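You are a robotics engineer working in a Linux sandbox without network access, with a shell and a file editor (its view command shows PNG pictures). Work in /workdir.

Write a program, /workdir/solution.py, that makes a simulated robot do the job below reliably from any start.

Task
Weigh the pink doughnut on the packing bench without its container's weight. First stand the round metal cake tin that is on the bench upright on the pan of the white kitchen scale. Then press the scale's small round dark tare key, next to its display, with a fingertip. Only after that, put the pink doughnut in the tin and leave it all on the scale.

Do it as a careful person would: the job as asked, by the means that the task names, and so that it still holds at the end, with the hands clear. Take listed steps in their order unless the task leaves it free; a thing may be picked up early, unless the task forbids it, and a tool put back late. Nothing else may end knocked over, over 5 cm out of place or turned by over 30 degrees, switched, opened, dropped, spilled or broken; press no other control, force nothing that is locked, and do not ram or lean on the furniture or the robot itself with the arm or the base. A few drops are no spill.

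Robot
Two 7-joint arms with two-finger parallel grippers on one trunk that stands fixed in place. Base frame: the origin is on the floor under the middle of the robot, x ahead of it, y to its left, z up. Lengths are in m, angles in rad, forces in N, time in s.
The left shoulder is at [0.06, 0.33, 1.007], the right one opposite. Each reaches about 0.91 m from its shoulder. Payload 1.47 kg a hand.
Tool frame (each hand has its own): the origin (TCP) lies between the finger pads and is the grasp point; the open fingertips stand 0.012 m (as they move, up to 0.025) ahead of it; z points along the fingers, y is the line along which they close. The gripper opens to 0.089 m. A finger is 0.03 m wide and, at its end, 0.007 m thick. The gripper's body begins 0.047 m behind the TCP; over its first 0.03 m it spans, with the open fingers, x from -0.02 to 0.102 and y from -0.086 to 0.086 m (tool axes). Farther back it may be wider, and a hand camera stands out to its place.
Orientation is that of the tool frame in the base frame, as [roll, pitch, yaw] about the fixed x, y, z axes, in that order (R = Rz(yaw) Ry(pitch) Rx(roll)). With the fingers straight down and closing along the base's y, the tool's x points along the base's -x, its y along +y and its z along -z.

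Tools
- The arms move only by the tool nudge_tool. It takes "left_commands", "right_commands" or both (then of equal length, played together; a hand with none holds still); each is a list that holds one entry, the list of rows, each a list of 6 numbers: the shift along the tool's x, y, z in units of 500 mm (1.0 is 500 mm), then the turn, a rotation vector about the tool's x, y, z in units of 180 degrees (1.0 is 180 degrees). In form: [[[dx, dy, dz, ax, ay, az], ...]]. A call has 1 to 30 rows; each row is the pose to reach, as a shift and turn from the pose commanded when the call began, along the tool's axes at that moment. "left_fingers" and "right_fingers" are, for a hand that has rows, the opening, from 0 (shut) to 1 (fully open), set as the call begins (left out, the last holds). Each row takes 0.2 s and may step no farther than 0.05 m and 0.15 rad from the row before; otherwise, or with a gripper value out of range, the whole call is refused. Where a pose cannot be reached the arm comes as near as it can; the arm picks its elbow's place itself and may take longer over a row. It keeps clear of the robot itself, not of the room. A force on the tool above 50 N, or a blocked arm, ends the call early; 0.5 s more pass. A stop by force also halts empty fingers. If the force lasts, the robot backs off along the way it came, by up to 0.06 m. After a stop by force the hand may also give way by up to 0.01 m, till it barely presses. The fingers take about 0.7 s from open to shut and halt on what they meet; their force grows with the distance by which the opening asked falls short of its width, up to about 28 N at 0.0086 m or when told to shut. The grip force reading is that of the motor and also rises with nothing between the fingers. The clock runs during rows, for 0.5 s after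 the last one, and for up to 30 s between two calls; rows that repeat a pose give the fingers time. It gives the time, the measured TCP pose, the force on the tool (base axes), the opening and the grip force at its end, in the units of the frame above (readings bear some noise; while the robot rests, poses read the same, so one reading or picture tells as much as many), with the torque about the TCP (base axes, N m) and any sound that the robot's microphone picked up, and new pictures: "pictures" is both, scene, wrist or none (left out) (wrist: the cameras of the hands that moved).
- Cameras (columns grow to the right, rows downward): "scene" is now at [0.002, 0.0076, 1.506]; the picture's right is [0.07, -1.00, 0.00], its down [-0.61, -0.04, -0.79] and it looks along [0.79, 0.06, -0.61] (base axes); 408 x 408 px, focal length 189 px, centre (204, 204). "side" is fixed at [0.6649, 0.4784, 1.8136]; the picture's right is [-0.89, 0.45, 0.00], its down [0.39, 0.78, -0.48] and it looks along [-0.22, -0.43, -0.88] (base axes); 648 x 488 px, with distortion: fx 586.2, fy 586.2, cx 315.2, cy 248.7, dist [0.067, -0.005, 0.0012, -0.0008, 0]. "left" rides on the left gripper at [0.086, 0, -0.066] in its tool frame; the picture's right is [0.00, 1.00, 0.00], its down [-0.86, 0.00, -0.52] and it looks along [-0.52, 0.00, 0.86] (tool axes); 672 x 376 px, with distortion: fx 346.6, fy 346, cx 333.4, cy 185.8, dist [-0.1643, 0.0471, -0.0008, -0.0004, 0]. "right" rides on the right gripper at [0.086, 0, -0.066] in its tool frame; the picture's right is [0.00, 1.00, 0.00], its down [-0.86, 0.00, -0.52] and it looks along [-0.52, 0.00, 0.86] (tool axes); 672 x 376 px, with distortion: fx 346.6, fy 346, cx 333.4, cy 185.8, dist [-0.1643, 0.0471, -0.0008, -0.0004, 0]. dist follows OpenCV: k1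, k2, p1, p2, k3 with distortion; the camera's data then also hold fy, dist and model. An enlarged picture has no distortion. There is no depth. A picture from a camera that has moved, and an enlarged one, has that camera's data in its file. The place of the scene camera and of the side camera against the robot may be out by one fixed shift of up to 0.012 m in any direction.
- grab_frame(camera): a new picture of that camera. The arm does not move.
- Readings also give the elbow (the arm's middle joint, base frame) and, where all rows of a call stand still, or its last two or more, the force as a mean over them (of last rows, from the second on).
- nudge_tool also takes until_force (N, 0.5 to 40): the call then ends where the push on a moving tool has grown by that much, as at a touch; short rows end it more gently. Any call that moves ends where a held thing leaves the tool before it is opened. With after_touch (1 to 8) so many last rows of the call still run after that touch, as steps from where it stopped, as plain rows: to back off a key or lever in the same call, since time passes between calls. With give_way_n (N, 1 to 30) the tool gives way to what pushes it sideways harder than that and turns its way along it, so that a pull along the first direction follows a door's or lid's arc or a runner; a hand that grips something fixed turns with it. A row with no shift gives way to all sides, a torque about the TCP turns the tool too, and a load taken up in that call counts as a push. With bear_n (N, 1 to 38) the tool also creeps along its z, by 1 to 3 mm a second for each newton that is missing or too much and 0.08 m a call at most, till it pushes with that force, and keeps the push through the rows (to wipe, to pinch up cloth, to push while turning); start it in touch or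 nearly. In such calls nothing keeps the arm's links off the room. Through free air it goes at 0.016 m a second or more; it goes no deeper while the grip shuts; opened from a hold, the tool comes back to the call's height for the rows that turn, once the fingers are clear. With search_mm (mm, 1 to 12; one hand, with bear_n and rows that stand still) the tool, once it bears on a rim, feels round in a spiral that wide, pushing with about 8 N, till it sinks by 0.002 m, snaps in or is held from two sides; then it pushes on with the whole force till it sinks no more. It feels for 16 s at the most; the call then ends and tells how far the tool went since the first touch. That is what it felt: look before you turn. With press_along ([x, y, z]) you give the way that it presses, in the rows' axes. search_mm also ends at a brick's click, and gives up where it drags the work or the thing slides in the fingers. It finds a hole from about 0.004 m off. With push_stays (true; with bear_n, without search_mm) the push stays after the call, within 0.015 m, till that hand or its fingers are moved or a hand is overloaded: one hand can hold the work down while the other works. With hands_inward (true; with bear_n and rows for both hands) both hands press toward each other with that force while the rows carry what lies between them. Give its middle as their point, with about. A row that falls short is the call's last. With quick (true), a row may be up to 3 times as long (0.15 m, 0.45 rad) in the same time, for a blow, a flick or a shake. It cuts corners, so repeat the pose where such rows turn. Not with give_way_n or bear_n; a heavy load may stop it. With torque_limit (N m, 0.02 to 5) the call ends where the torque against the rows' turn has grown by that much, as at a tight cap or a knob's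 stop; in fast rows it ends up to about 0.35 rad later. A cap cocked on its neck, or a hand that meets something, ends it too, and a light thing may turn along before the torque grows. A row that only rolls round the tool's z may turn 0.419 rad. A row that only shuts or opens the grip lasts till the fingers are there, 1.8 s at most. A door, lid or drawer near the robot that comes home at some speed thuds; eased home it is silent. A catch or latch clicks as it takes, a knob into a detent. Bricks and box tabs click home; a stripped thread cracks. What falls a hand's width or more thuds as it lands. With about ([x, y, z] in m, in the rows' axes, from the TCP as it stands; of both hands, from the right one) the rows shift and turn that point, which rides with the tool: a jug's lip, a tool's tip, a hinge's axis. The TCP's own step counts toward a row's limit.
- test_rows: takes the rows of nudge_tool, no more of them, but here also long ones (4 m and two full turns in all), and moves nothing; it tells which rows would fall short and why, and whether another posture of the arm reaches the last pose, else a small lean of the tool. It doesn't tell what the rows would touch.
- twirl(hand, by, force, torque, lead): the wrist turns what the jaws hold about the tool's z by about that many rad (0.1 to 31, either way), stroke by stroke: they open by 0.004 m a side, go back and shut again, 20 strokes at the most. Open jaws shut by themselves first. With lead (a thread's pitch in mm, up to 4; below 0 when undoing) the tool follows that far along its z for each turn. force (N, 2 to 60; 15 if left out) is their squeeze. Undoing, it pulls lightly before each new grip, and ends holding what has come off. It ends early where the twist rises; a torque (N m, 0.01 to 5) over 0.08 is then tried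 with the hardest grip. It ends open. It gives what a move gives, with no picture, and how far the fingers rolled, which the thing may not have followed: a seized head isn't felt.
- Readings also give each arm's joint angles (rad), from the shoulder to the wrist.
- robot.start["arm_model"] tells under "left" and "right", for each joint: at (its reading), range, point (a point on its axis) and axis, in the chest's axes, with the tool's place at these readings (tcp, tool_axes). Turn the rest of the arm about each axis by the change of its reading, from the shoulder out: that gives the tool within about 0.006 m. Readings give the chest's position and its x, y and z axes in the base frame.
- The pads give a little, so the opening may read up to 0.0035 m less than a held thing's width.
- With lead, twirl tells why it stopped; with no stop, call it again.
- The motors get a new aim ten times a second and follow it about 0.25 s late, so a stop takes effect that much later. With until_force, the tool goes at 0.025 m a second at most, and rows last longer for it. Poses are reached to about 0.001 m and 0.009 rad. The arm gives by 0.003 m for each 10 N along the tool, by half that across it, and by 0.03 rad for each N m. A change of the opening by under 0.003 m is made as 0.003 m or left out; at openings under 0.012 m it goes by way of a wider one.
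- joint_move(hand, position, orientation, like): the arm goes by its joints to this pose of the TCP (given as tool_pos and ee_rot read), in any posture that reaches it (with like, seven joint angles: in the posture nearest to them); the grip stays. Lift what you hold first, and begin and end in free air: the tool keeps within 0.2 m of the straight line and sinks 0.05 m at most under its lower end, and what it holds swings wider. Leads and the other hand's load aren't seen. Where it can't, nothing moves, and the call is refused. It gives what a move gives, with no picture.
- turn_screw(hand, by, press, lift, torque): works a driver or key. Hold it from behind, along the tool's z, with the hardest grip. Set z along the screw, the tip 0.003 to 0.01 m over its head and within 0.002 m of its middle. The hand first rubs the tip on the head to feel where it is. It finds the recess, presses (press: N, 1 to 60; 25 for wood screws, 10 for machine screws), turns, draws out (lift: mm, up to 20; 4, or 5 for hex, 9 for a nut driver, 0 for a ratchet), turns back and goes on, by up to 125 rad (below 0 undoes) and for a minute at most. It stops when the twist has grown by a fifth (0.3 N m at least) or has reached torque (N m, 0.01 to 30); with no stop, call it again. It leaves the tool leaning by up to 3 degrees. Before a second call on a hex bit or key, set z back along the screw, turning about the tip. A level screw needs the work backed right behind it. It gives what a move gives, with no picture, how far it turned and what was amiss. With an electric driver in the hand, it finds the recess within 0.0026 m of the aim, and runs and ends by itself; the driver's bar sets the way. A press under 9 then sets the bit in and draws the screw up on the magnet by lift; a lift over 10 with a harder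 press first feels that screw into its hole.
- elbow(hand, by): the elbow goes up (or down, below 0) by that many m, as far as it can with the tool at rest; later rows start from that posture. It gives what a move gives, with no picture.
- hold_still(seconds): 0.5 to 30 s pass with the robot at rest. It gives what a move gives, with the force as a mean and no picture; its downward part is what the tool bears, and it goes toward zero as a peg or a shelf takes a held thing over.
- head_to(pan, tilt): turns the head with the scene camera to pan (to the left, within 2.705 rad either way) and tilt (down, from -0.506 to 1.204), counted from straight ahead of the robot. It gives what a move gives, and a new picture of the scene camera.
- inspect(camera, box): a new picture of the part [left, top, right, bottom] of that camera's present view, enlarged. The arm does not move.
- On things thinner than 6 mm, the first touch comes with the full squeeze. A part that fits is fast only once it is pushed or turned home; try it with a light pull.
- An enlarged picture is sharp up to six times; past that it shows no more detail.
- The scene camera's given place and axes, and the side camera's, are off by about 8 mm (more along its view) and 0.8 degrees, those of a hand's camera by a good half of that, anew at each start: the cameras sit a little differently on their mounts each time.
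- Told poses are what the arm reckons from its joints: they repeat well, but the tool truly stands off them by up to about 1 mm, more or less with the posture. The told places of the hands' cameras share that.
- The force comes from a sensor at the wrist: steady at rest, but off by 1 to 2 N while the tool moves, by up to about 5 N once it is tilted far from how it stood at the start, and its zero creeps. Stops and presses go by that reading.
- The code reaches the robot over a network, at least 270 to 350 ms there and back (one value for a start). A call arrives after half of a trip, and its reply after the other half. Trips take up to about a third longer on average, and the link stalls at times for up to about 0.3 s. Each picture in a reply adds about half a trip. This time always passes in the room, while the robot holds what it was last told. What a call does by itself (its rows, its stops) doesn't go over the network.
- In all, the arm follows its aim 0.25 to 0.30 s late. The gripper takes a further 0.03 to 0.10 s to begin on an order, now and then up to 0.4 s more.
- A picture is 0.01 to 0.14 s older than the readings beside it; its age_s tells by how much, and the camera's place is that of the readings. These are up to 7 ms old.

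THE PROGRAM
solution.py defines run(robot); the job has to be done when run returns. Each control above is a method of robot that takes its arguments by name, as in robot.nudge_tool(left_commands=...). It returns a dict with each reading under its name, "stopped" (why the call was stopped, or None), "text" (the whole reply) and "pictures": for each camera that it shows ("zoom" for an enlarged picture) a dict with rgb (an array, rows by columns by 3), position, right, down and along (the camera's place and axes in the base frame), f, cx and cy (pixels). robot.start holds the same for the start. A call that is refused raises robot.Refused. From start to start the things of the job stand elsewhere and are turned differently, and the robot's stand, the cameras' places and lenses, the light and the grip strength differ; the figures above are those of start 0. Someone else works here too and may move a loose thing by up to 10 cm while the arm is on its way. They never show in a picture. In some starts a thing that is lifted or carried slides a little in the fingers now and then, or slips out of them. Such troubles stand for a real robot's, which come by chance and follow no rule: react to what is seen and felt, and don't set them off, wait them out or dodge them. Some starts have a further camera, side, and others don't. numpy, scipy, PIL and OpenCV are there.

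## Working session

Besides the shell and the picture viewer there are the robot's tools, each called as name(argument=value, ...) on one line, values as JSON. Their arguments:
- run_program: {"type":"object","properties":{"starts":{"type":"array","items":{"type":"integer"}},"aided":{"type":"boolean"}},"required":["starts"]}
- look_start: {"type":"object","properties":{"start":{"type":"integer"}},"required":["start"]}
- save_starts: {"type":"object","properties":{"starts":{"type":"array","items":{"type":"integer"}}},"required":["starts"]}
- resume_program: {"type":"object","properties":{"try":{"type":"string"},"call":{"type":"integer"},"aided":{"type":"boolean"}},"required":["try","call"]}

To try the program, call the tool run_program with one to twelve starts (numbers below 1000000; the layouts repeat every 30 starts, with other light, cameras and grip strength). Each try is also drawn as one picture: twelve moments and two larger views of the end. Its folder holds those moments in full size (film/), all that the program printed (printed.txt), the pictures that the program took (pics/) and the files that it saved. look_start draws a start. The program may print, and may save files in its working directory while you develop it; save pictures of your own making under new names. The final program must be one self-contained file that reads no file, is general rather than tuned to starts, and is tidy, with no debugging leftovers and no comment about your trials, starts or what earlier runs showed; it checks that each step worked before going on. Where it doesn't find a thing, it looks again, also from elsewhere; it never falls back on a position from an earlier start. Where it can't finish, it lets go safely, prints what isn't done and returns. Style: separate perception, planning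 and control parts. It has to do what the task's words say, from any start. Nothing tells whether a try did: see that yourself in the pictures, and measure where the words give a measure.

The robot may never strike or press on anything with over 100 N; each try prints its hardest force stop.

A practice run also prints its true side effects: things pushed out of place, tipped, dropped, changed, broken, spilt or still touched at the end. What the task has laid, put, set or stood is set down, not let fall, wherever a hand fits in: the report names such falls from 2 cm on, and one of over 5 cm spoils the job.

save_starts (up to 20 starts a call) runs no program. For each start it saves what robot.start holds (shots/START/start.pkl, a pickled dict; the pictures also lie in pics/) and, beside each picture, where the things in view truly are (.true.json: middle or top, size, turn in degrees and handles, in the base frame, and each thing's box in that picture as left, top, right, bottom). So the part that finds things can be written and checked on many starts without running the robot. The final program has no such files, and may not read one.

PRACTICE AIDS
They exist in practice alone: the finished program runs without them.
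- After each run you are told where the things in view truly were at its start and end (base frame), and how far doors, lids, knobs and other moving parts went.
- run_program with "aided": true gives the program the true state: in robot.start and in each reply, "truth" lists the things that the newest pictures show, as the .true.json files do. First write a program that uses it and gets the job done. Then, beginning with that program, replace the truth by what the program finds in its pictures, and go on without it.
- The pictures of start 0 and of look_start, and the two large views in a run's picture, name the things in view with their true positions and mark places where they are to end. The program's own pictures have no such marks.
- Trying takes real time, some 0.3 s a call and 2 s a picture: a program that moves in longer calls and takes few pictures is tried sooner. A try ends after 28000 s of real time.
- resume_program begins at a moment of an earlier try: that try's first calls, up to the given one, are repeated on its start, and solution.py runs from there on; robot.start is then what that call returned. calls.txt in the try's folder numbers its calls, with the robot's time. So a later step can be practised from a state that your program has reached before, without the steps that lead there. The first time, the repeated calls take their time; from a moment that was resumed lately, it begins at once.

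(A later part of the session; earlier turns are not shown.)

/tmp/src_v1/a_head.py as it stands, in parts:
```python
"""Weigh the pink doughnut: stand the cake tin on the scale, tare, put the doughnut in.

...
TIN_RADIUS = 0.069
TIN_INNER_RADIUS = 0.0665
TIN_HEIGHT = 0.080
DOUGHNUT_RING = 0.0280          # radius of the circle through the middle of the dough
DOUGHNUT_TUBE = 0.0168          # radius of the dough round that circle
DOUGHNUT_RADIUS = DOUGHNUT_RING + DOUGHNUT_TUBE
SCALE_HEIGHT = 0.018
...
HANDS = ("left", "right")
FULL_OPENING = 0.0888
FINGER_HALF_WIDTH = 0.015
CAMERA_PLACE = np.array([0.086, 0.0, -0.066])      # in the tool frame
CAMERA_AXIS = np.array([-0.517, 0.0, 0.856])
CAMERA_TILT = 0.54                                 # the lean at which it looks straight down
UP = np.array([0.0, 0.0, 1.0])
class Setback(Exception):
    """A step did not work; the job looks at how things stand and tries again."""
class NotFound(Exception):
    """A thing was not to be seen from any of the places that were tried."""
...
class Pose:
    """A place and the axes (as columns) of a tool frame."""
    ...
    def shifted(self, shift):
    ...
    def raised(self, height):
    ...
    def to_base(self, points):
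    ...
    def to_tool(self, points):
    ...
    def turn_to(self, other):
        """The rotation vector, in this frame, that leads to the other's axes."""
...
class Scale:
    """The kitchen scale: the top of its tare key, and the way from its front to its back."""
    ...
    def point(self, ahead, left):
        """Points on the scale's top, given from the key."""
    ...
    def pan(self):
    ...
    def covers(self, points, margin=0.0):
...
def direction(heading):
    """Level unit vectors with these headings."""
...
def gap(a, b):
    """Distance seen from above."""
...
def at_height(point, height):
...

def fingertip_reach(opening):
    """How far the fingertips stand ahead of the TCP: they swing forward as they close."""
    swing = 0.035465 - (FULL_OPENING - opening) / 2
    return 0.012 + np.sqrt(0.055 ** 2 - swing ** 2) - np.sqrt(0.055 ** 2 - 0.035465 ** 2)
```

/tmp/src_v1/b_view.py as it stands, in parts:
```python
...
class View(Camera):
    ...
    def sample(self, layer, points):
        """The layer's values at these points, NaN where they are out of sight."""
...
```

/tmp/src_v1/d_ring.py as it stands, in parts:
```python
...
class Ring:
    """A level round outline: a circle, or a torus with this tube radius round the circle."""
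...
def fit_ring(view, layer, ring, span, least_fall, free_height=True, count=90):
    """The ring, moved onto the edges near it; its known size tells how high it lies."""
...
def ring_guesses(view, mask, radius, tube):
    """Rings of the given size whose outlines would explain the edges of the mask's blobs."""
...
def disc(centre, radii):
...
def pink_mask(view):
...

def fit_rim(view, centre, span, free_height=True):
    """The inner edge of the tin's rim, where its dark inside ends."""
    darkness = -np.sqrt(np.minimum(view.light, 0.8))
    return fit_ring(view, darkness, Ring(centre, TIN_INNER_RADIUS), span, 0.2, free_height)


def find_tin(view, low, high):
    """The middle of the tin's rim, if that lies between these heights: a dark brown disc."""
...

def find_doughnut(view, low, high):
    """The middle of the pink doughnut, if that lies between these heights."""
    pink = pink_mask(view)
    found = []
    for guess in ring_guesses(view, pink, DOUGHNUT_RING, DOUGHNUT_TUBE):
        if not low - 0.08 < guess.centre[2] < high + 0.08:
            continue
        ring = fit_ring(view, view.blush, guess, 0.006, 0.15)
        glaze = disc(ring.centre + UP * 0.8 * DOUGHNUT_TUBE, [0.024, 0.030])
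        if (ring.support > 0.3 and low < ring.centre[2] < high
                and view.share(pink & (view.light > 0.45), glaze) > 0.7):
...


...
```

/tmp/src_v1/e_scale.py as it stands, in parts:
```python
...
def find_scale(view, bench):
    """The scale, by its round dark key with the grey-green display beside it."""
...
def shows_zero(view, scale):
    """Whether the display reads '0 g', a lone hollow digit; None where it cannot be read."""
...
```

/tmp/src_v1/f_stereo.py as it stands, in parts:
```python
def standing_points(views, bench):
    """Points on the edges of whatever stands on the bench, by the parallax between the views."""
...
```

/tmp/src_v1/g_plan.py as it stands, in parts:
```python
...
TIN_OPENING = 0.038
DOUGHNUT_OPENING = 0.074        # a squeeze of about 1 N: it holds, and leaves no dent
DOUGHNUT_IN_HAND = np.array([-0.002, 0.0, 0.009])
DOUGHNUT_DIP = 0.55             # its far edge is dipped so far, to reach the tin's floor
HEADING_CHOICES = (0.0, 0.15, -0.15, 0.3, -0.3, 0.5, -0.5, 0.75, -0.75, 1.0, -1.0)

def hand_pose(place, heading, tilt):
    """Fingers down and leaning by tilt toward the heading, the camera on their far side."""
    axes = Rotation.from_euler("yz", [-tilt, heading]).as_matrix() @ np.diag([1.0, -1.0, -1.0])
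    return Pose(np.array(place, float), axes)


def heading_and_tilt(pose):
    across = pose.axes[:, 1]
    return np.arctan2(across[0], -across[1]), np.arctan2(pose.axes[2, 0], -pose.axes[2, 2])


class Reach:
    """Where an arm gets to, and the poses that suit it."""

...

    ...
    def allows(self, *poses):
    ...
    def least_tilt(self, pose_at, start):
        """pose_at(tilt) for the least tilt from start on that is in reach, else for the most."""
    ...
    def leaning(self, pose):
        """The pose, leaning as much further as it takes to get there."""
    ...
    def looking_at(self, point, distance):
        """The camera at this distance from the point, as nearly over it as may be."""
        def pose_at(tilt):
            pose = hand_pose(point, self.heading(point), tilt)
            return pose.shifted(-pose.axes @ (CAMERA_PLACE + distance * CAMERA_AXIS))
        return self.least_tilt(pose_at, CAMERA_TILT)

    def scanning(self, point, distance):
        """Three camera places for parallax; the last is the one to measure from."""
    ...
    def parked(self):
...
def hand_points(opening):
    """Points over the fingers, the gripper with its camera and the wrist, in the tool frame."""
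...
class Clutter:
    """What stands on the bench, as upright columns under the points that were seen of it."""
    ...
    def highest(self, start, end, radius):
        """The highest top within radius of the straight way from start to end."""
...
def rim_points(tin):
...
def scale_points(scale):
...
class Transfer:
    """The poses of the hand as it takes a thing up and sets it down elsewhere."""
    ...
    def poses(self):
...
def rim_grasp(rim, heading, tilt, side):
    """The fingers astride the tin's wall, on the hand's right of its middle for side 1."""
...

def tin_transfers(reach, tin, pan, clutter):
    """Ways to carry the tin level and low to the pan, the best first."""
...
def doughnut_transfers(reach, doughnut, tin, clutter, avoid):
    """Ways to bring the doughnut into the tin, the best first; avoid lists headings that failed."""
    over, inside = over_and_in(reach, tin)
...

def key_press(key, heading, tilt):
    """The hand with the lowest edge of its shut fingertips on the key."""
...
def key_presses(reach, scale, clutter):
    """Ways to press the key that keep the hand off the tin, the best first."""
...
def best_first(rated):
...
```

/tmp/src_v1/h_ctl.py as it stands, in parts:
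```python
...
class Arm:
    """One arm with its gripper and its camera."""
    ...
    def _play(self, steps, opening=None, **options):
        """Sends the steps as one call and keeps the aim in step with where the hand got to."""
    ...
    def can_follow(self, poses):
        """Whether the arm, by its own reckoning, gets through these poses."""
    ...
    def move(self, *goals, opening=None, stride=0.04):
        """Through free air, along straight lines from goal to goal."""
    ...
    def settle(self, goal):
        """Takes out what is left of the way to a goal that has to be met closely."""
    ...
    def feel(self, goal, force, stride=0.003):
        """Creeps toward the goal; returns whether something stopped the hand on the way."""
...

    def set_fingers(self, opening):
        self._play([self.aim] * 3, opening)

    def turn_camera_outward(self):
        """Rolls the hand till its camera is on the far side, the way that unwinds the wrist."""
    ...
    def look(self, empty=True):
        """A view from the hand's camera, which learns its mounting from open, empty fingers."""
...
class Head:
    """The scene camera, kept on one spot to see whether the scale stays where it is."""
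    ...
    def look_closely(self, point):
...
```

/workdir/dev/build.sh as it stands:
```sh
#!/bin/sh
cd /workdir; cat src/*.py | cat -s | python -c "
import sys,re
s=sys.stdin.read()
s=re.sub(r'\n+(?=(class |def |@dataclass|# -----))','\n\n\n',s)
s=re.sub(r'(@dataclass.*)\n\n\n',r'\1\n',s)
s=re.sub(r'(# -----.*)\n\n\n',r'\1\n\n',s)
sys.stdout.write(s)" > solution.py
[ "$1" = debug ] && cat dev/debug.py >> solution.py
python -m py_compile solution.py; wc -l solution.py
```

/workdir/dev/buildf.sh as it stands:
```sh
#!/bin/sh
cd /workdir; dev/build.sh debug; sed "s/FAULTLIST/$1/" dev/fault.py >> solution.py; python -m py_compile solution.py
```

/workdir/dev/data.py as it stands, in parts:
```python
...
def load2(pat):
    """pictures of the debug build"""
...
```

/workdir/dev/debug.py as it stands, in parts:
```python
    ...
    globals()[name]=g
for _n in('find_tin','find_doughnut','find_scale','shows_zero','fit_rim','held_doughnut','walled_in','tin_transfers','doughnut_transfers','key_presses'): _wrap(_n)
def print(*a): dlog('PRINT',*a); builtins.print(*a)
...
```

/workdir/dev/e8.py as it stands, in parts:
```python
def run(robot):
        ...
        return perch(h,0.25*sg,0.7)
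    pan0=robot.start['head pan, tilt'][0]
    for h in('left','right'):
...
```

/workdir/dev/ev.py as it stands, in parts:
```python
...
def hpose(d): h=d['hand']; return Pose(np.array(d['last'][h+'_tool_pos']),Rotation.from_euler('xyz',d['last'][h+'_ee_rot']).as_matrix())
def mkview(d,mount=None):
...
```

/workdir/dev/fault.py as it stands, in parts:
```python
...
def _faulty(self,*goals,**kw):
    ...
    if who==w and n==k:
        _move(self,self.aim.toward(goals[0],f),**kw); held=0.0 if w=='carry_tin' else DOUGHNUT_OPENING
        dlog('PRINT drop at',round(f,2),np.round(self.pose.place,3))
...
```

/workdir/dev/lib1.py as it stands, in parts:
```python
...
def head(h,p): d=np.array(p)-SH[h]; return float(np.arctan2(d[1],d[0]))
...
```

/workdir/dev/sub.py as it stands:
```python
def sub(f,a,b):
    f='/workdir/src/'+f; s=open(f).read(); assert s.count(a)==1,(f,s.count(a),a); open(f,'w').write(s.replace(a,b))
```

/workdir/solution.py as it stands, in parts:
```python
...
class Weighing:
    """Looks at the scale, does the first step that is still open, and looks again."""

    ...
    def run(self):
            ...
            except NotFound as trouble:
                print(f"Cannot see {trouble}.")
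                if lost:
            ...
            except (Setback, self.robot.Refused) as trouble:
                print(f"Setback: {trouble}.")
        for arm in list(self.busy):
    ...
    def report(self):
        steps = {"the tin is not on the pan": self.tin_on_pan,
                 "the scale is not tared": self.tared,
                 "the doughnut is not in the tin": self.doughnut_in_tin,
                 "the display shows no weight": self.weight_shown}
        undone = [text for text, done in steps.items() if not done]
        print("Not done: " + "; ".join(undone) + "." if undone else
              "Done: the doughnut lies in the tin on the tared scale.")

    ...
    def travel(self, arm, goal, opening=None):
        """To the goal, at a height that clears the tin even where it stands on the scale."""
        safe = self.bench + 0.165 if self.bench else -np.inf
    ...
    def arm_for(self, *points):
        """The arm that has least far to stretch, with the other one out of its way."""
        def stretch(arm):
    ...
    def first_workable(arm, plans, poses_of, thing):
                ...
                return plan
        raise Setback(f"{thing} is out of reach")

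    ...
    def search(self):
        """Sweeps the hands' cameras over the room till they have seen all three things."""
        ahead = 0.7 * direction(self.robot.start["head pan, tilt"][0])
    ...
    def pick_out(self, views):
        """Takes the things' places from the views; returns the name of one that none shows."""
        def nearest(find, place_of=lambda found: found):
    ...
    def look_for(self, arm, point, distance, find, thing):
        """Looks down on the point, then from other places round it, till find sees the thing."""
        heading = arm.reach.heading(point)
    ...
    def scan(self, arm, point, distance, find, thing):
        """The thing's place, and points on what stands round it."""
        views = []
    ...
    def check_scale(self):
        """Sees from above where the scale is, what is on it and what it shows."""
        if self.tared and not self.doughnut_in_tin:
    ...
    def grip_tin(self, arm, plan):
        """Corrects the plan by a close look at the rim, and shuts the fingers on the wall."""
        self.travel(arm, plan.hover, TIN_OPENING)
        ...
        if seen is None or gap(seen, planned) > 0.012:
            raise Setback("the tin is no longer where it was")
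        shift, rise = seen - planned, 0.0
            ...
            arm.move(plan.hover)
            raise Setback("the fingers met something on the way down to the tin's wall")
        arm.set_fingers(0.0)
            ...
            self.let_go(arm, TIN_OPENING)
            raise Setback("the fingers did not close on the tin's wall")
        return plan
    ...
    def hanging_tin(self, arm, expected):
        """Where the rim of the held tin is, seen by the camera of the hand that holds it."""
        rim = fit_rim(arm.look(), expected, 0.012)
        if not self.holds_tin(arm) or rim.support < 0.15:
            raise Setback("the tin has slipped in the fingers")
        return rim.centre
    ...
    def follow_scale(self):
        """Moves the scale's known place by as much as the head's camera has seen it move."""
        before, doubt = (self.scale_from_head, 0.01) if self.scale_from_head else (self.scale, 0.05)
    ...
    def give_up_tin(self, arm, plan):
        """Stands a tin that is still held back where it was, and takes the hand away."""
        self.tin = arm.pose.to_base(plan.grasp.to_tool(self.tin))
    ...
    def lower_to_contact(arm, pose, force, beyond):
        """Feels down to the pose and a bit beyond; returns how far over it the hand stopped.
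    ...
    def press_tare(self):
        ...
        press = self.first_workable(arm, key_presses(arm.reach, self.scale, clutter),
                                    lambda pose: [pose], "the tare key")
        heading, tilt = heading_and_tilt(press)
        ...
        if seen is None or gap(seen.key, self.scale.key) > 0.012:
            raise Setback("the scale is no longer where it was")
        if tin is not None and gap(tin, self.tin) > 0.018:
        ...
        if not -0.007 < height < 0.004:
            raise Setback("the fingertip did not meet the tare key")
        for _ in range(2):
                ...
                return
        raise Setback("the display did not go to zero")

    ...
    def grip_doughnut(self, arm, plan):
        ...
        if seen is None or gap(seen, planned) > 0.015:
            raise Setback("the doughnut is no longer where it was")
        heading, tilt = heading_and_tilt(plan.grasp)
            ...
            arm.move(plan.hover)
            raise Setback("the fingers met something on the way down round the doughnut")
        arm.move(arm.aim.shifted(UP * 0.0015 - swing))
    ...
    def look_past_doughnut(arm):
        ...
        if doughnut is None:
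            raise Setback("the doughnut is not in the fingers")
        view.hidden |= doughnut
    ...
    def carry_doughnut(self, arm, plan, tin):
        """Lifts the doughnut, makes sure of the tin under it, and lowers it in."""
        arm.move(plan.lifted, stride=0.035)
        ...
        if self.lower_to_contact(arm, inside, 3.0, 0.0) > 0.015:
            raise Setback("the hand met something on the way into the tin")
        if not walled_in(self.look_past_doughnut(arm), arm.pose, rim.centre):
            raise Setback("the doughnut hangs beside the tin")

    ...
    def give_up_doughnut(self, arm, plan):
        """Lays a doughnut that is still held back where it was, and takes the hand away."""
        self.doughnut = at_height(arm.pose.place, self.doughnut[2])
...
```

```bash
cd /workdir/dev; python - <<'E'
from sub import sub
D='d_ring.py'
s=open('/workdir/src/'+D).read()
a=s.index('def find_doughnut'); 
s=s[:a]+'''def find_doughnut(view, low, high, upside_down=False):
    """The middle of the pink doughnut, if that lies between these heights."""
    colour = dough_mask(view) if upside_down else pink_mask(view)
    found = []
    for guess in ring_guesses(view, colour, DOUGHNUT_RING, DOUGHNUT_TUBE):
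        if not low - 0.08 < guess.centre[2] < high + 0.08:
            continue
        ring = fit_ring(view, view.blush, guess, 0.006, 0.15)
        top = disc(ring.centre + UP * 0.8 * DOUGHNUT_TUBE, [0.024, 0.030])
        even = view.share(colour & (view.light > 0.45), top) > 0.7
        holed = not upside_down or view.share(colour, disc(ring.centre, [0.002, 0.005])) < 0.5
        if ring.support > 0.3 and low < ring.centre[2] < high and even and holed:
            found.append(ring)
    return max(found, key=lambda ring: ring.support).centre if found else None


def shows_doughnut_inside(view, rim):
    """Whether the doughnut, whichever way it lies, is seen through the tin's opening."""
    opening = disc(rim, np.arange(0.005, 0.06, 0.005))
    return view.share(pink_mask(view) | dough_mask(view), opening) > 0.08


def held_doughnut(view, hand):
    """The pixels of the doughnut, if it is near enough to fill the gap between the fingers."""
    baked = (view.redness > 0.2) & (view.light > 0.22) & (np.abs(view.blueness + 0.26) > 0.16)
    across = hand.to_base(list(product((0.005, 0.012), (-0.028, -0.022, 0.022, 0.028), (0.0,))))
    if view.share(baked, across) < 0.7:
        return None
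    body = cv2.morphologyEx(baked.astype(np.uint8), cv2.MORPH_OPEN, np.ones((15, 15)))
    return cv2.dilate(body, np.ones((13, 13)))


def walled_in(view, hand, rim):
    """Whether the tin's dark inside shows on both sides of a hand that has gone into it."""
    heading, _ = heading_and_tilt(hand)
    walls = [[rim + TIN_INNER_RADIUS * direction(heading + side * angle) - UP * depth
              for angle in (1.1, 1.3, 1.5) for depth in (0.015, 0.025, 0.035)] for side in (-1, 1)]
    return all(view.share(view.light < 0.4, wall) > 0.6 for wall in walls)
'''
open('/workdir/src/'+D,'w').write(s)
sub(D,'''def fit_rim(''','''def dough_mask(view):
    """The golden brown of the doughnut's underside."""
    return (view.redness > 0.2) & (view.redness < 0.8) & (view.light > 0.35) & (view.blueness < -0.42)


def fit_rim(''')
h='''def heading_and_tilt(pose):
    across = pose.axes[:, 1]
    return np.arctan2(across[0], -across[1]), np.arctan2(pose.axes[2, 0], -pose.axes[2, 2])


'''
hp='''def hand_pose(place, heading, tilt):
    """Fingers down and leaning by tilt toward the heading, the camera on their far side."""
    axes = Rotation.from_euler("yz", [-tilt, heading]).as_matrix() @ np.diag([1.0, -1.0, -1.0])
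    return Pose(np.array(place, float), axes)


'''
sub('g_plan.py',hp+h,''); sub('a_head.py','def fingertip_reach',hp+h+'def fingertip_reach')
G='g_plan.py'
s=open('/workdir/src/'+G).read()
a=s.index('def tin_transfers'); b=s.index('def key_press(')
s=s[:a]+'''def tin_transfers(reach, tin, place, clutter):
    """Ways to carry the tin level and low and stand it on the place, the best first."""
    goal = place + UP * TIN_HEIGHT
    floor = max(tin[2] - TIN_HEIGHT + 0.025, place[2] + 0.027,
                clutter.highest(tin, place, TIN_RADIUS + 0.008) + 0.02)
    rim = min(floor, place[2] + 0.14) + TIN_HEIGHT
    hand = hand_points(TIN_OPENING)
    rated = []
    for side, turn, tilt in product((1, -1), HEADING_CHOICES, (0.5, 0.6, 0.7)):
        grasp = rim_grasp(tin, reach.heading(tin) + turn, tilt, side)
        release = rim_grasp(goal, reach.heading(goal), tilt, side)
        plan = Transfer(reach.leaning(grasp.raised(0.07)), grasp, grasp.raised(rim - tin[2]),
                        release.raised(rim - goal[2]), release)
        if reach.allows(*plan.poses()):
            crowding = max(clutter.crowding(pose, hand) for pose in (grasp, release))
            rated.append((5 * crowding + abs(turn) + 2 * tilt + 0.1 * (side == reach.outward), plan))
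    return best_first(rated)


def doughnut_grasp(doughnut, heading, tilt):
    pose = hand_pose(doughnut, heading, tilt)
    return pose.shifted(-pose.axes @ DOUGHNUT_IN_HAND)


def into_tin(reach, tin):
    """The hand over the tin's middle and as deep in it as it fits, and the best tilt to grasp at."""
    heading = reach.heading(tin)
    over = reach.leaning(hand_pose(tin + UP * 0.06, heading, 0.0))
    inside = reach.least_tilt(
        lambda tilt: hand_pose(tin - UP * (0.030 - 0.02 * tilt), heading, tilt), 0.0)
    return over, inside, heading_and_tilt(inside)[1] + DOUGHNUT_DIP


def onto_bench(reach, place):
    """The hand over the doughnut's place and down on it, and the best tilt to grasp at."""
    down = reach.least_tilt(lambda tilt: doughnut_grasp(place, reach.heading(place), tilt), 0.5)
    return reach.leaning(down.raised(0.045)), down, heading_and_tilt(down)[1]


def doughnut_transfers(reach, doughnut, destination, clutter, tried):
    """Ways to bring the doughnut there, the best first; headings already tried come later."""
    over, release, best_tilt = destination
    hand = hand_points(FULL_OPENING)
    rated = []
    for turn, more in product(HEADING_CHOICES, (-0.15, 0.0, 0.15)):
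        heading = reach.heading(doughnut) + turn
        grasp = reach.least_tilt(lambda tilt: doughnut_grasp(doughnut, heading, tilt), best_tilt + more)
        lifted = reach.leaning(grasp.raised(max(over.place[2] - grasp.place[2], 0.03)))
        plan = Transfer(reach.leaning(grasp.raised(0.045)), grasp, lifted, over, release)
        if reach.allows(*plan.poses()):
            repeats = sum(abs(heading - other) < 0.1 for other in tried)
            misfit = abs(heading_and_tilt(grasp)[1] - best_tilt)
            rated.append((5 * clutter.crowding(grasp, hand) + abs(turn) + 3 * misfit + repeats, plan))
    return best_first(rated)


'''+s[b:]
open('/workdir/src/'+G,'w').write(s)
E
cat > /workdir/src/i_job.py <<'E'

# --------------------------------------------------------------------------------- the job

class Weighing:
    """Looks at the scale, does the first step that is still open, and looks again."""

    MOST_ROUNDS = 20
    BENCH_RANGE = (0.6, 1.05)
    # Headings (outward from straight ahead) and tilts from which the hands' cameras search.
    SWEEPS = ((0.6, 0.5), (1.0, 0.85), (1.0, 0.45), (0.3, 0.85), (0.15, 0.5), (-0.2, 1.0))

    def __init__(self, robot):
        self.robot = robot
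        self.arms = [Arm(robot, name) for name in HANDS]
        self.head = Head(robot)
        self.busy = set(self.arms)      # the arms that are not parked
        self.bench = None               # the height of its top
        self.scale = self.scale_from_head = None
        self.tin = self.doughnut = None                 # the rim's middle, the doughnut's middle
        self.tin_home = self.doughnut_home = None       # where they were first seen
        self.grasp_headings = []                        # from which the doughnut was tried
        self.tin_on_pan = self.tared = self.doughnut_in_tin = self.weight_shown = False

    def run(self):
        for arm in self.arms:
            with suppress(Setback):
                arm.turn_camera_outward()
        lost = True
        for _ in range(self.MOST_ROUNDS):
            try:
                if lost:
                    self.search()
                    lost = False
                self.check_scale()
                if self.tin_on_pan and self.doughnut_in_tin:
                    break
                self.do_next_step()
            except NotFound as trouble:
                print(f"Cannot see {trouble}.")
                if lost:
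                    break
                lost = True
            except (Setback, self.robot.Refused) as trouble:
                print(f"Setback: {trouble}.")
        for arm in list(self.busy):
            with suppress(Setback):
                self.park(arm)
        self.report()

    def do_next_step(self):
        if self.doughnut_in_the_way():
            self.make_room()
        elif not self.tin_on_pan:
            self.move_tin(self.scale.pan)
        elif not self.tared:
            self.press_tare()
        else:
            self.put_doughnut_in_tin()

    def report(self):
        steps = {"the tin is not on the pan": self.tin_on_pan,
                 "the scale is not tared": self.tared,
                 "the doughnut is not in the tin": self.doughnut_in_tin,
                 "the display shows no weight": self.weight_shown}
        undone = [text for text, done in steps.items() if not done]
        print("Not done: " + "; ".join(undone) + "." if undone else
              "Done: the doughnut lies in the tin on the tared scale.")

    # Getting about

    def travel(self, arm, goal, opening=None):
        """To the goal, at a height that clears the tin even where it stands on the scale."""
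        way = []
        if self.bench and gap(arm.aim.place, goal.place) > 0.012:
            safe = self.bench + 0.165
            way = [arm.reach.leaning(pose.raised(safe - pose.place[2]))
                   for pose in (arm.aim, goal) if pose.place[2] < safe]
        arm.move(*way, goal, opening=opening)

    def park(self, arm):
        self.travel(arm, arm.reach.parked())
        self.busy.discard(arm)

    def arm_for(self, *points):
        """The arm that has least far to stretch, with the other one out of its way."""
        def stretch(arm):
            farthest = max(gap(point, arm.reach.shoulder) for point in points)
            return farthest - 0.02 * (arm in self.busy)

        arm = min(self.arms, key=stretch)
        for other in self.busy - {arm}:
            self.park(other)
        self.busy.add(arm)
        return arm

    @staticmethod
    def first_workable(arm, plans, poses_of, thing):
        for plan in plans[:6]:
            if arm.can_follow(poses_of(plan)):
                return plan
        raise Setback(f"{thing} is out of reach")

    # Looking

    def tin_in(self, view):
        return find_tin(view, self.bench + TIN_HEIGHT - 0.025, self.bench + TIN_HEIGHT + 0.045)

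    def doughnut_in(self, view):
        """The doughnut; once it has been handled, it may also lie upside down."""
        low, high = (self.bench - 0.025, self.bench + 0.08) if self.bench else self.BENCH_RANGE
        found = find_doughnut(view, low, high)
        if found is None and self.grasp_headings:
            found = find_doughnut(view, low, high, upside_down=True)
        return found

    def scale_in(self, view):
        return find_scale(view, self.bench)

    def search(self):
        """Sweeps the hands' cameras over the room till they have seen all three things."""
        if self.bench:
            for arm in list(self.busy):
                self.park(arm)
        ahead = 0.7 * direction(self.robot.start["head pan, tilt"][0])
        first = [max(arm.reach.outward * arm.reach.heading(ahead), -0.35) for arm in self.arms]
        sweeps = [(first, 0.85), (first, 0.4)] + [((way, way), tilt) for way, tilt in self.SWEEPS]
        self.busy = set(self.arms)
        views = []
        for headings, tilt in sweeps:
            for arm, heading in zip(self.arms, headings):
                with suppress(Setback):
                    perch = arm.reach.perch(arm.reach.outward * heading, tilt)
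                    arm.move(perch, opening=FULL_OPENING)
            views += [arm.look() for arm in self.arms]
            missing = self.pick_out(views)
            if not missing:
                self.head.turn_to(self.scale.key)
                return
        raise NotFound(missing)

    def pick_out(self, views):
        """Takes the things' places from the views; returns the name of one that none shows."""
        def nearest(find, place_of=lambda found: found):
            seen = [(find(view), view.origin) for view in views]
            rated = [(gap(place_of(found), at), found) for found, at in seen if found is not None]
            return best_first(rated)[0] if rated else None

        doughnut = nearest(self.doughnut_in)
        if doughnut is None:
            return "the pink doughnut"
        rim = (self.bench or doughnut[2] - DOUGHNUT_TUBE) + TIN_HEIGHT
        tin = nearest(lambda view: find_tin(view, rim - 0.04, rim + 0.05))
        if tin is None:
            return "the cake tin"
        bench = self.bench or tin[2] - TIN_HEIGHT
        scale = nearest(lambda view: find_scale(view, bench), lambda found: found.key)
        if scale is None:
            return "the scale"
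        if self.bench is None:
            self.tin_home, self.doughnut_home = tin, doughnut
        self.doughnut, self.tin, self.scale, self.bench = doughnut, tin, scale, bench
        return None

    def look_for(self, arm, point, distance, find, thing):
        """Looks down on the point, then from other places round it, till find sees the thing."""
        heading = arm.reach.heading(point)
        for ahead, left, higher in ((0, 0, 0), (-0.04, 0, 0.09), (0, 0.1, 0.06), (0, -0.1, 0.06)):
            spot = point + ahead * direction(heading) + left * direction(heading + np.pi / 2)
            self.travel(arm, arm.reach.looking_at(spot, distance + higher), FULL_OPENING)
            view = arm.look()
            found = find(view)
            if found is not None:
                return found, view
        raise NotFound(thing)

    def scan(self, arm, point, distance, find, thing):
        """The thing's place, and points on what stands round it."""
        views = []
        for pose in arm.reach.scanning(point, distance):
            self.travel(arm, pose, FULL_OPENING)
            views.insert(0, arm.look())
        found = find(views[0])
        if found is None:
            found, _ = self.look_for(arm, point, distance + 0.03, find, thing)
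        return found, standing_points(views, self.bench)

    def check_scale(self):
        """Sees from above where the scale is, what is on it and what it shows."""
        if self.tared and not self.doughnut_in_tin:
            arm = self.arm_for(self.doughnut, self.scale.pan)
        else:
            arm = self.arm_for(self.tin, self.scale.pan)
        for _ in range(2):
            spot = self.scale.point(0.06, 0.04)
            self.scale, view = self.look_for(arm, spot, 0.33, self.scale_in, "the scale")
            if gap(spot, self.scale.point(0.06, 0.04)) < 0.04:
                break
        tin, doughnut = self.tin_in(view), self.doughnut_in(view)
        self.tin_on_pan = False
        if doughnut is not None:
            self.doughnut = doughnut
        if tin is not None:
            self.tin = tin
            self.tin_on_pan = (gap(tin, self.scale.pan) < 0.013
                               and abs(tin[2] - TIN_HEIGHT - self.scale.pan[2]) < 0.011)
            self.doughnut_in_tin = shows_doughnut_inside(view, tin)
        zero = shows_zero(view, self.scale)
        self.weight_shown = self.doughnut_in_tin and not zero
        if not self.doughnut_in_tin and (not self.tin_on_pan or zero is False):
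            self.tared = False
        if not self.tin_on_pan:
            self.scale_from_head = self.scale_in(self.head.look_closely(self.scale.key))

    # The tin

    def move_tin(self, place):
        """Stands the tin on this place: the pan's middle, or a spot on the bench."""
        arm = self.arm_for(self.tin, place)
        share = 0.11 / max(gap(self.tin, place), 0.275)
        between = at_height(self.tin + share * (place - self.tin), self.bench)
        self.tin, tops = self.scan(arm, between, 0.4, self.tin_in, "the cake tin")
        clutter = Clutter(tops[gap(tops, self.tin) > TIN_RADIUS + 0.008], self.bench)
        plans = tin_transfers(arm.reach, self.tin, place, clutter)
        plan = self.grip_tin(arm, self.first_workable(arm, plans, Transfer.poses, "the tin"))
        try:
            release = self.carry_tin(arm, plan, place)
        except Setback:
            self.give_up_tin(arm, plan)
            raise
        self.tin = release.to_base(plan.grasp.to_tool(self.tin))
        arm.lower_to_contact(release, 4.0, SCALE_HEIGHT + 0.01)
        arm.let_go(TIN_OPENING)

    def grip_tin(self, arm, plan):
        """Corrects the plan by a close look at the rim, and shuts the fingers on the wall."""
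        self.travel(arm, plan.hover, TIN_OPENING)
        planned, seen = self.tin, self.tin_in(arm.look())
        self.tin = planned if seen is None else seen
        if seen is None or gap(seen, planned) > 0.012:
            raise Setback("the tin is no longer where it was")
        shift, rise = seen - planned, 0.0
        if not self.scale.covers(seen, TIN_RADIUS):
            rise = seen[2] - TIN_HEIGHT - self.bench        # this close, it tells the bench's height
            self.bench += rise
            self.scale = replace(self.scale, key=self.scale.key + UP * rise)
        plan = replace(plan, grasp=plan.grasp.shifted(shift), over=plan.over.raised(rise),
                       lifted=plan.lifted.shifted(at_height(shift, rise)),
                       release=plan.release.raised(rise))
        arm.move(plan.grasp.raised(0.045))
        if arm.feel(plan.grasp, 4.0, 0.008):
            arm.move(plan.hover)
            raise Setback("the fingers met something on the way down to the tin's wall")
        arm.set_fingers(0.0)
        if not self.holds_tin(arm):
            arm.let_go(TIN_OPENING)
            raise Setback("the fingers did not close on the tin's wall")
        return plan

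    @staticmethod
    def holds_tin(arm):
        return 0.002 < arm.opening < 0.02

    def hanging_tin(self, arm, in_hand):
        """Where the rim of the held tin is, seen by the camera of the hand that holds it."""
        rim = fit_rim(arm.look(), arm.pose.to_base(in_hand), 0.012)
        if not self.holds_tin(arm) or rim.support < 0.15:
            raise Setback("the tin has slipped in the fingers")
        return rim.centre

    def carry_tin(self, arm, plan, place):
        """Lifts the tin and brings it over the place; returns the pose in which it will stand."""
        arm.move(plan.lifted, stride=0.015)
        in_hand = arm.pose.to_tool(self.hanging_tin(arm, plan.grasp.to_tool(self.tin)))
        arm.move(plan.over, stride=0.025)
        rim = self.hanging_tin(arm, in_hand)
        if self.scale.covers(place):
            self.follow_scale()
            place = self.scale.pan
        if gap(place, rim) > 0.004:
            arm.move(arm.aim.shifted(at_height(place - rim, 0.0)), stride=0.02)
        return arm.aim.raised(plan.release.place[2] - arm.aim.place[2])

    def follow_scale(self):
        """Moves the scale's known place by as much as the head's camera has seen it move."""
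        before, doubt = (self.scale_from_head, 0.01) if self.scale_from_head else (self.scale, 0.05)
        now = self.scale_in(self.head.look_closely(self.scale.key))
        if now is not None and gap(before.pan, now.pan) > doubt:
            self.scale = Scale(self.scale.key + at_height(now.key - before.key, 0.0),
                               self.scale.heading + now.heading - before.heading)
            self.scale_from_head = now

    def give_up_tin(self, arm, plan):
        """Stands a tin that is still held back where it was, and takes the hand away."""
        lost_at = arm.pose.to_base(plan.grasp.to_tool(self.tin))
        with suppress(Setback):
            arm.set_fingers(0.0)
            if self.holds_tin(arm):
                arm.move(plan.lifted, stride=0.02)
                arm.lower_to_contact(plan.grasp, 4.0, 0.01)
            else:
                self.tin = lost_at
        arm.let_go(TIN_OPENING)

    # The tare key

    def press_tare(self):
        arm = self.arm_for(self.scale.key)
        presses = key_presses(arm.reach, self.scale, Clutter(rim_points(self.tin), self.bench))
        press = self.first_workable(arm, presses, lambda pose: [pose], "the tare key")
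        heading, tilt = heading_and_tilt(press)
        over = arm.reach.leaning(camera_on(self.scale.key, 0.21, heading, CAMERA_TILT))
        self.travel(arm, over, 0.0)
        view = arm.look()
        scale, tin = self.scale_in(view), self.tin_in(view)
        if scale is None or gap(scale.key, self.scale.key) > 0.012:
            raise Setback("the scale is no longer where it was")
        if tin is not None and gap(tin, self.tin) > 0.018:
            raise Setback("the tin is no longer where it was")
        self.scale = scale
        press = key_press(scale.key, heading, tilt)
        arm.move(press.raised(0.05), press.raised(0.012))
        height = arm.lower_to_contact(press, 4.0, 0.008)
        arm.move(press.raised(0.05), over)
        if not -0.007 < height < 0.004:
            raise Setback("the fingertip did not meet the tare key")
        for _ in range(2):
            self.robot.hold_still(seconds=1.5)      # the display takes its time
            self.tared = bool(shows_zero(arm.look(), self.scale))
            if self.tared:
                return
        raise Setback("the display did not go to zero")

    # The doughnut

    def put_doughnut_in_tin(self):
        arm = self.arm_for(self.doughnut, self.scale.pan)
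        tin = at_height(self.tin, self.scale.pan[2] + TIN_HEIGHT)
        clutter = self.scan_doughnut(arm)
        if self.doughnut_in_the_way():
            raise Setback("the doughnut lies too close to the tin")
        plan = self.grip_doughnut(arm, into_tin(arm.reach, tin), clutter)
        try:
            self.lower_into_tin(arm, plan, tin)
        except Setback:
            self.give_up_doughnut(arm, plan)
            raise
        self.release_doughnut(arm)

    def doughnut_in_the_way(self):
        """Whether it has come to lie so near the pan that no hand gets at it past the tin."""
        room = min(0.165, gap(self.doughnut_home, self.scale.pan) - 0.02)
        return not self.doughnut_in_tin and gap(self.doughnut, self.scale.pan) < room

    def make_room(self):
        """Takes the tin off the scale and, that done, the doughnut back to where it first lay."""
        self.tared = False
        if self.scale.covers(self.tin):
            self.move_tin(at_height(self.tin_home, self.bench))
            return
        home = at_height(self.doughnut_home, self.bench + DOUGHNUT_TUBE)
        arm = self.arm_for(self.doughnut, home)
        clutter = self.scan_doughnut(arm)
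        plan = self.grip_doughnut(arm, onto_bench(arm.reach, home), clutter)
        try:
            arm.move(plan.lifted, plan.over, stride=0.02)
            arm.lower_to_contact(plan.release, 2.0, 0.002)
            self.doughnut = home
        finally:
            self.release_doughnut(arm)

    def scan_doughnut(self, arm):
        """Finds the doughnut; returns what stands round it."""
        self.doughnut, tops = self.scan(arm, self.doughnut, 0.28, self.doughnut_in, "the pink doughnut")
        tops = tops[gap(tops, self.doughnut) > DOUGHNUT_RADIUS + 0.003]
        return Clutter(np.vstack([tops, rim_points(self.tin), scale_points(self.scale)]), self.bench)

    def grip_doughnut(self, arm, destination, clutter):
        """Plans, corrects the plan by a close look, feels for the bench and squeezes the doughnut."""
        plans = doughnut_transfers(arm.reach, self.doughnut, destination, clutter, self.grasp_headings)
        plan = self.first_workable(arm, plans, Transfer.poses, "the doughnut")
        heading, tilt = heading_and_tilt(plan.grasp)
        self.grasp_headings.append(heading)
        self.travel(arm, plan.hover, FULL_OPENING)
        planned, seen = self.doughnut, self.doughnut_in(arm.look(empty=False))
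        self.doughnut = planned if seen is None else seen
        if seen is None or gap(seen, planned) > 0.015:
            raise Setback("the doughnut is no longer where it was")
        touch, swing = fingertips_beside(seen, heading, tilt)
        arm.move(touch.raised(0.045))
        arm.settle(touch.raised(0.045))
        if arm.lower_to_contact(touch, 2.0, 0.005) > 0.011:
            arm.move(plan.hover)
            raise Setback("the fingers met something on the way down round the doughnut")
        arm.move(arm.aim.shifted(UP * 0.0015 - swing))
        arm.set_fingers(DOUGHNUT_OPENING)
        return replace(plan, grasp=arm.aim, lifted=plan.lifted.shifted(at_height(seen - planned, 0.0)))

    @staticmethod
    def look_past_doughnut(arm):
        view = arm.look(empty=False)
        doughnut = held_doughnut(view, arm.pose)
        if doughnut is None:
            raise Setback("the doughnut is not in the fingers")
        view.hidden |= doughnut
        return view

    def lower_into_tin(self, arm, plan, tin):
        """Lifts the doughnut, makes sure of the tin under it, and lowers it in."""
        arm.move(plan.lifted, stride=0.035)
        self.look_past_doughnut(arm)
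        arm.move(plan.over, stride=0.03)
        rim = fit_rim(self.look_past_doughnut(arm), tin, 0.012, free_height=False)
        if rim.support < 0.25:
            raise Setback("the tin is no longer where it was")
        over, inside, _ = into_tin(arm.reach, rim.centre)
        if gap(over.place, arm.aim.place) > 0.004:
            arm.move(over, stride=0.02)
        if arm.lower_to_contact(inside, 3.0, 0.0) > 0.015:
            raise Setback("the hand met something on the way into the tin")
        if not walled_in(self.look_past_doughnut(arm), arm.pose, rim.centre):
            raise Setback("the doughnut hangs beside the tin")

    @staticmethod
    def release_doughnut(arm):
        arm.set_fingers((DOUGHNUT_OPENING + FULL_OPENING) / 2)
        arm.let_go(FULL_OPENING)

    def give_up_doughnut(self, arm, plan):
        """Lays a doughnut that is still held back where it was, and takes the hand away."""
        with suppress(Setback):
            arm.move(arm.reach.leaning(arm.aim.raised(plan.over.place[2] - arm.aim.place[2])))
            self.look_past_doughnut(arm)
            arm.move(plan.lifted, plan.grasp.raised(0.045), stride=0.03)
            arm.lower_to_contact(plan.grasp, 2.0, 0.002)
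        self.release_doughnut(arm)


def run(robot):
    Weighing(robot).run()
E
python - <<'E'
from sub import sub
sub('h_ctl.py','''    def set_fingers(self, opening):
        self._play([self.aim] * 3, opening)
''','''    def lower_to_contact(self, pose, force, beyond):
        """Feels down to the pose and a bit beyond; returns how far over it the hand stopped.

        A stop that comes early counts only once it has come twice at the same height.
        """
        last = np.inf
        for _ in range(3):
            self.feel(pose.raised(-beyond), force)
            height = self.pose.place[2] - pose.place[2]
            if height < 0.004 or abs(height - last) < 0.002:
                break
            last = height
            self.move(self.aim.raised(0.003))
        return self.pose.place[2] - pose.place[2]

    def set_fingers(self, opening):
        self._play([self.aim] * 3, opening)

    def let_go(self, opening):
        """Opens the fingers so far and draws them up and away."""
        self.set_fingers(opening)
        way = [self.reach.leaning(self.aim.raised(height)) for height in (0.035, 0.07)]
        self.move(*way, stride=0.02)
''')
sub('g_plan.py','''        def pose_at(tilt):
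            pose = hand_pose(point, self.heading(point), tilt)
            return pose.shifted(-pose.axes @ (CAMERA_PLACE + distance * CAMERA_AXIS))
        return self.least_tilt(pose_at, CAMERA_TILT)
''','''        heading = self.heading(point)
        return self.least_tilt(lambda tilt: camera_on(point, distance, heading, tilt), CAMERA_TILT)
''')
sub('g_plan.py','''class Reach:''','''def camera_on(point, distance, heading, tilt):
    """The hand with its camera looking at the point from this distance."""
    pose = hand_pose(point, heading, tilt)
    return pose.shifted(-pose.axes @ (CAMERA_PLACE + distance * CAMERA_AXIS))


class Reach:''')
sub('g_plan.py','''def into_tin(''','''def fingertips_beside(doughnut, heading, tilt):
    """The open fingers on the bench beside the doughnut, and how they will swing as they close."""
    grasp = doughnut_grasp(doughnut, heading, tilt)
    open_reach = fingertip_reach(FULL_OPENING)
    swing = grasp.axes[:, 2] * (fingertip_reach(DOUGHNUT_OPENING) - open_reach)
    lowest = FINGER_HALF_WIDTH * np.sin(tilt) + open_reach * np.cos(tilt)
    place = at_height(grasp.place + swing, doughnut[2] - DOUGHNUT_TUBE + lowest)
    return Pose(place, grasp.axes), swing


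def into_tin(''')
E
sed -i "s/'walled_in',/'walled_in','shows_doughnut_inside',/" debug.py
cat > t11.py <<'E'
from ev import *
from collections import Counter
C=Counter()
for r in sorted(glob.glob('/workdir/runs/01[89]_*')):
    for d in load2(r+'/*.pkl'):
        nm=d['file'].split('/')[-1][4:-4]; T=d['truth']
        if 'doughnut' not in T or nm in('hanging_tin','press_tare','grip_tin'): continue
        v=mkview(d); dn=np.array(T['doughnut']['centre'])
        if nm=='look_past_doughnut': C['held',held_doughnut(v,hpose(d)) is not None]+=1; continue
        u=find_doughnut(v,0.825,0.93,True)
        if u is not None: C['upside',r[-9:],gap(u,dn)<0.012]+=1
        if nm=='look_for':
            t=find_tin(v,0.905,0.975)
            if t is not None: C['inside',shows_doughnut_inside(v,t),gap(dn,t)<0.04]+=1
for k in C: print(k,C[k])
E
python t11.py | sed 's/np.//g'
```

```text
('inside', False_, False_) 105
('upside', '_start101', False_) 2
('held', True) 52
('inside', True_, True_) 16
('upside', 'start1013', False_) 2
('upside', '_start205', False_) 3
('upside', '_start306', False_) 1
('upside', '8_start43', False_) 1
('upside', '_start508', False_) 1
('upside', '_start710', False_) 4
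('upside', '_start811', False_) 1
('upside', '_start912', False_) 2
('held', False) 4
('upside', '19_start0', False_) 1
('upside', '19_start2', False_) 2
('upside', '19_start4', True_) 14
('upside', '19_start5', False_) 23
```

```bash
cd /workdir/dev; cat > t12.py <<'E'
from ev import *
R={True:[],False:[]}
for r in sorted(glob.glob('/workdir/runs/018_start[1257]*'))+['/workdir/runs/019_start4','/workdir/runs/019_start5']:
    for d in load2(r+'/*.pkl'):
        nm=d['file'].split('/')[-1][4:-4]; T=d['truth']
        if 'doughnut' not in T or nm in('hanging_tin','press_tare','grip_tin','look_past_doughnut'): continue
        v=mkview(d); dn=np.array(T['doughnut']['centre'])
        u=find_doughnut(v,0.825,0.93,True)
        if u is not None:
            col=dough_mask(v); ring=fit_ring(v,v.blush,Ring(u,DOUGHNUT_RING,DOUGHNUT_TUBE),0.004,0.15); top=disc(u+UP*0.8*DOUGHNUT_TUBE,[.02,.024,.03,.035]); L=v.sample(v.light,top)
            R[bool(gap(u,dn)<0.012)].append([u[2],ring.support,v.share(col,top),v.share(col,disc(u,[.002,.005])),np.nanstd(L)/np.nanmean(L),np.nanmedian(v.sample(v.light,disc(u,[.002,.005]))),np.nanmedian(v.sample(v.redness,disc(u,[.002,.005])))])
for k in R: print(k,len(R[k])); print(np.percentile(R[k],[0,20,50,80,100],axis=0))
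E
python t12.py
```

```text
True 14
[[0.85 0.56 0.97 0.   0.03 0.15 0.  ]
 [0.87 0.8  1.   0.   0.03 0.16 0.1 ]
 [0.87 0.93 1.   0.   0.03 0.24 0.5 ]
 [0.87 1.   1.   0.05 0.04 0.49 0.57]
 [0.88 1.   1.   0.34 0.04 0.82 0.75]]
False 35
[[0.83 0.32 0.74 0.   0.13  nan  nan]
 [0.83 0.54 0.76 0.06 0.19  nan  nan]
 [0.83 0.56 0.77 0.15 0.21  nan  nan]
 [0.83 0.59 0.79 0.25 0.22  nan  nan]
 [0.84 0.63 0.9  0.48 0.23  nan  nan]]/workdir/dev/t12.py:11: RuntimeWarning: All-NaN slice encountered
  R[bool(gap(u,dn)<0.012)].append([u[2],ring.support,v.share(col,top),v.share(col,disc(u,[.002,.005])),np.nanstd(L)/np.nanmean(L),np.nanmedian(v.sample(v.light,disc(u,[.002,.005]))),np.nanmedian(v.sample(v.redness,disc(u,[.002,.005])))])
```

```bash
cd /workdir/dev; python - <<'E'
from sub import sub
sub('d_ring.py','''        top = disc(ring.centre + UP * 0.8 * DOUGHNUT_TUBE, [0.024, 0.030])
        even = view.share(colour & (view.light > 0.45), top) > 0.7
        holed = not upside_down or view.share(colour, disc(ring.centre, [0.002, 0.005])) < 0.5
        if ring.support > 0.3 and low < ring.centre[2] < high and even and holed:
''','''        top = ring.centre + UP * 0.8 * DOUGHNUT_TUBE
        if upside_down:     # unlike a cookie it has no specks, and unlike a roll it has a hole
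            alike = (view.share(colour, disc(top, [0.020, 0.024, 0.030, 0.035])) > 0.94
                     and view.share(colour, disc(ring.centre, [0.002, 0.005])) < 0.5)
        else:
            alike = view.share(colour & (view.light > 0.45), disc(top, [0.024, 0.030])) > 0.7
        if alike and ring.support > 0.3 and low < ring.centre[2] < high:
''')
E
python t11.py | sed 's/np.//g' | grep upside; cd ..; sed -i "s/w=='carry_tin' else DOUGH/w=='carry_tin' else DOUGH/" dev/fault.py; dev/buildf.sh "[('lower_into_tin',2,(0.25,0.75))]"
```

```text
('upside', '19_start4', True_) 14
1455 solution.py
```

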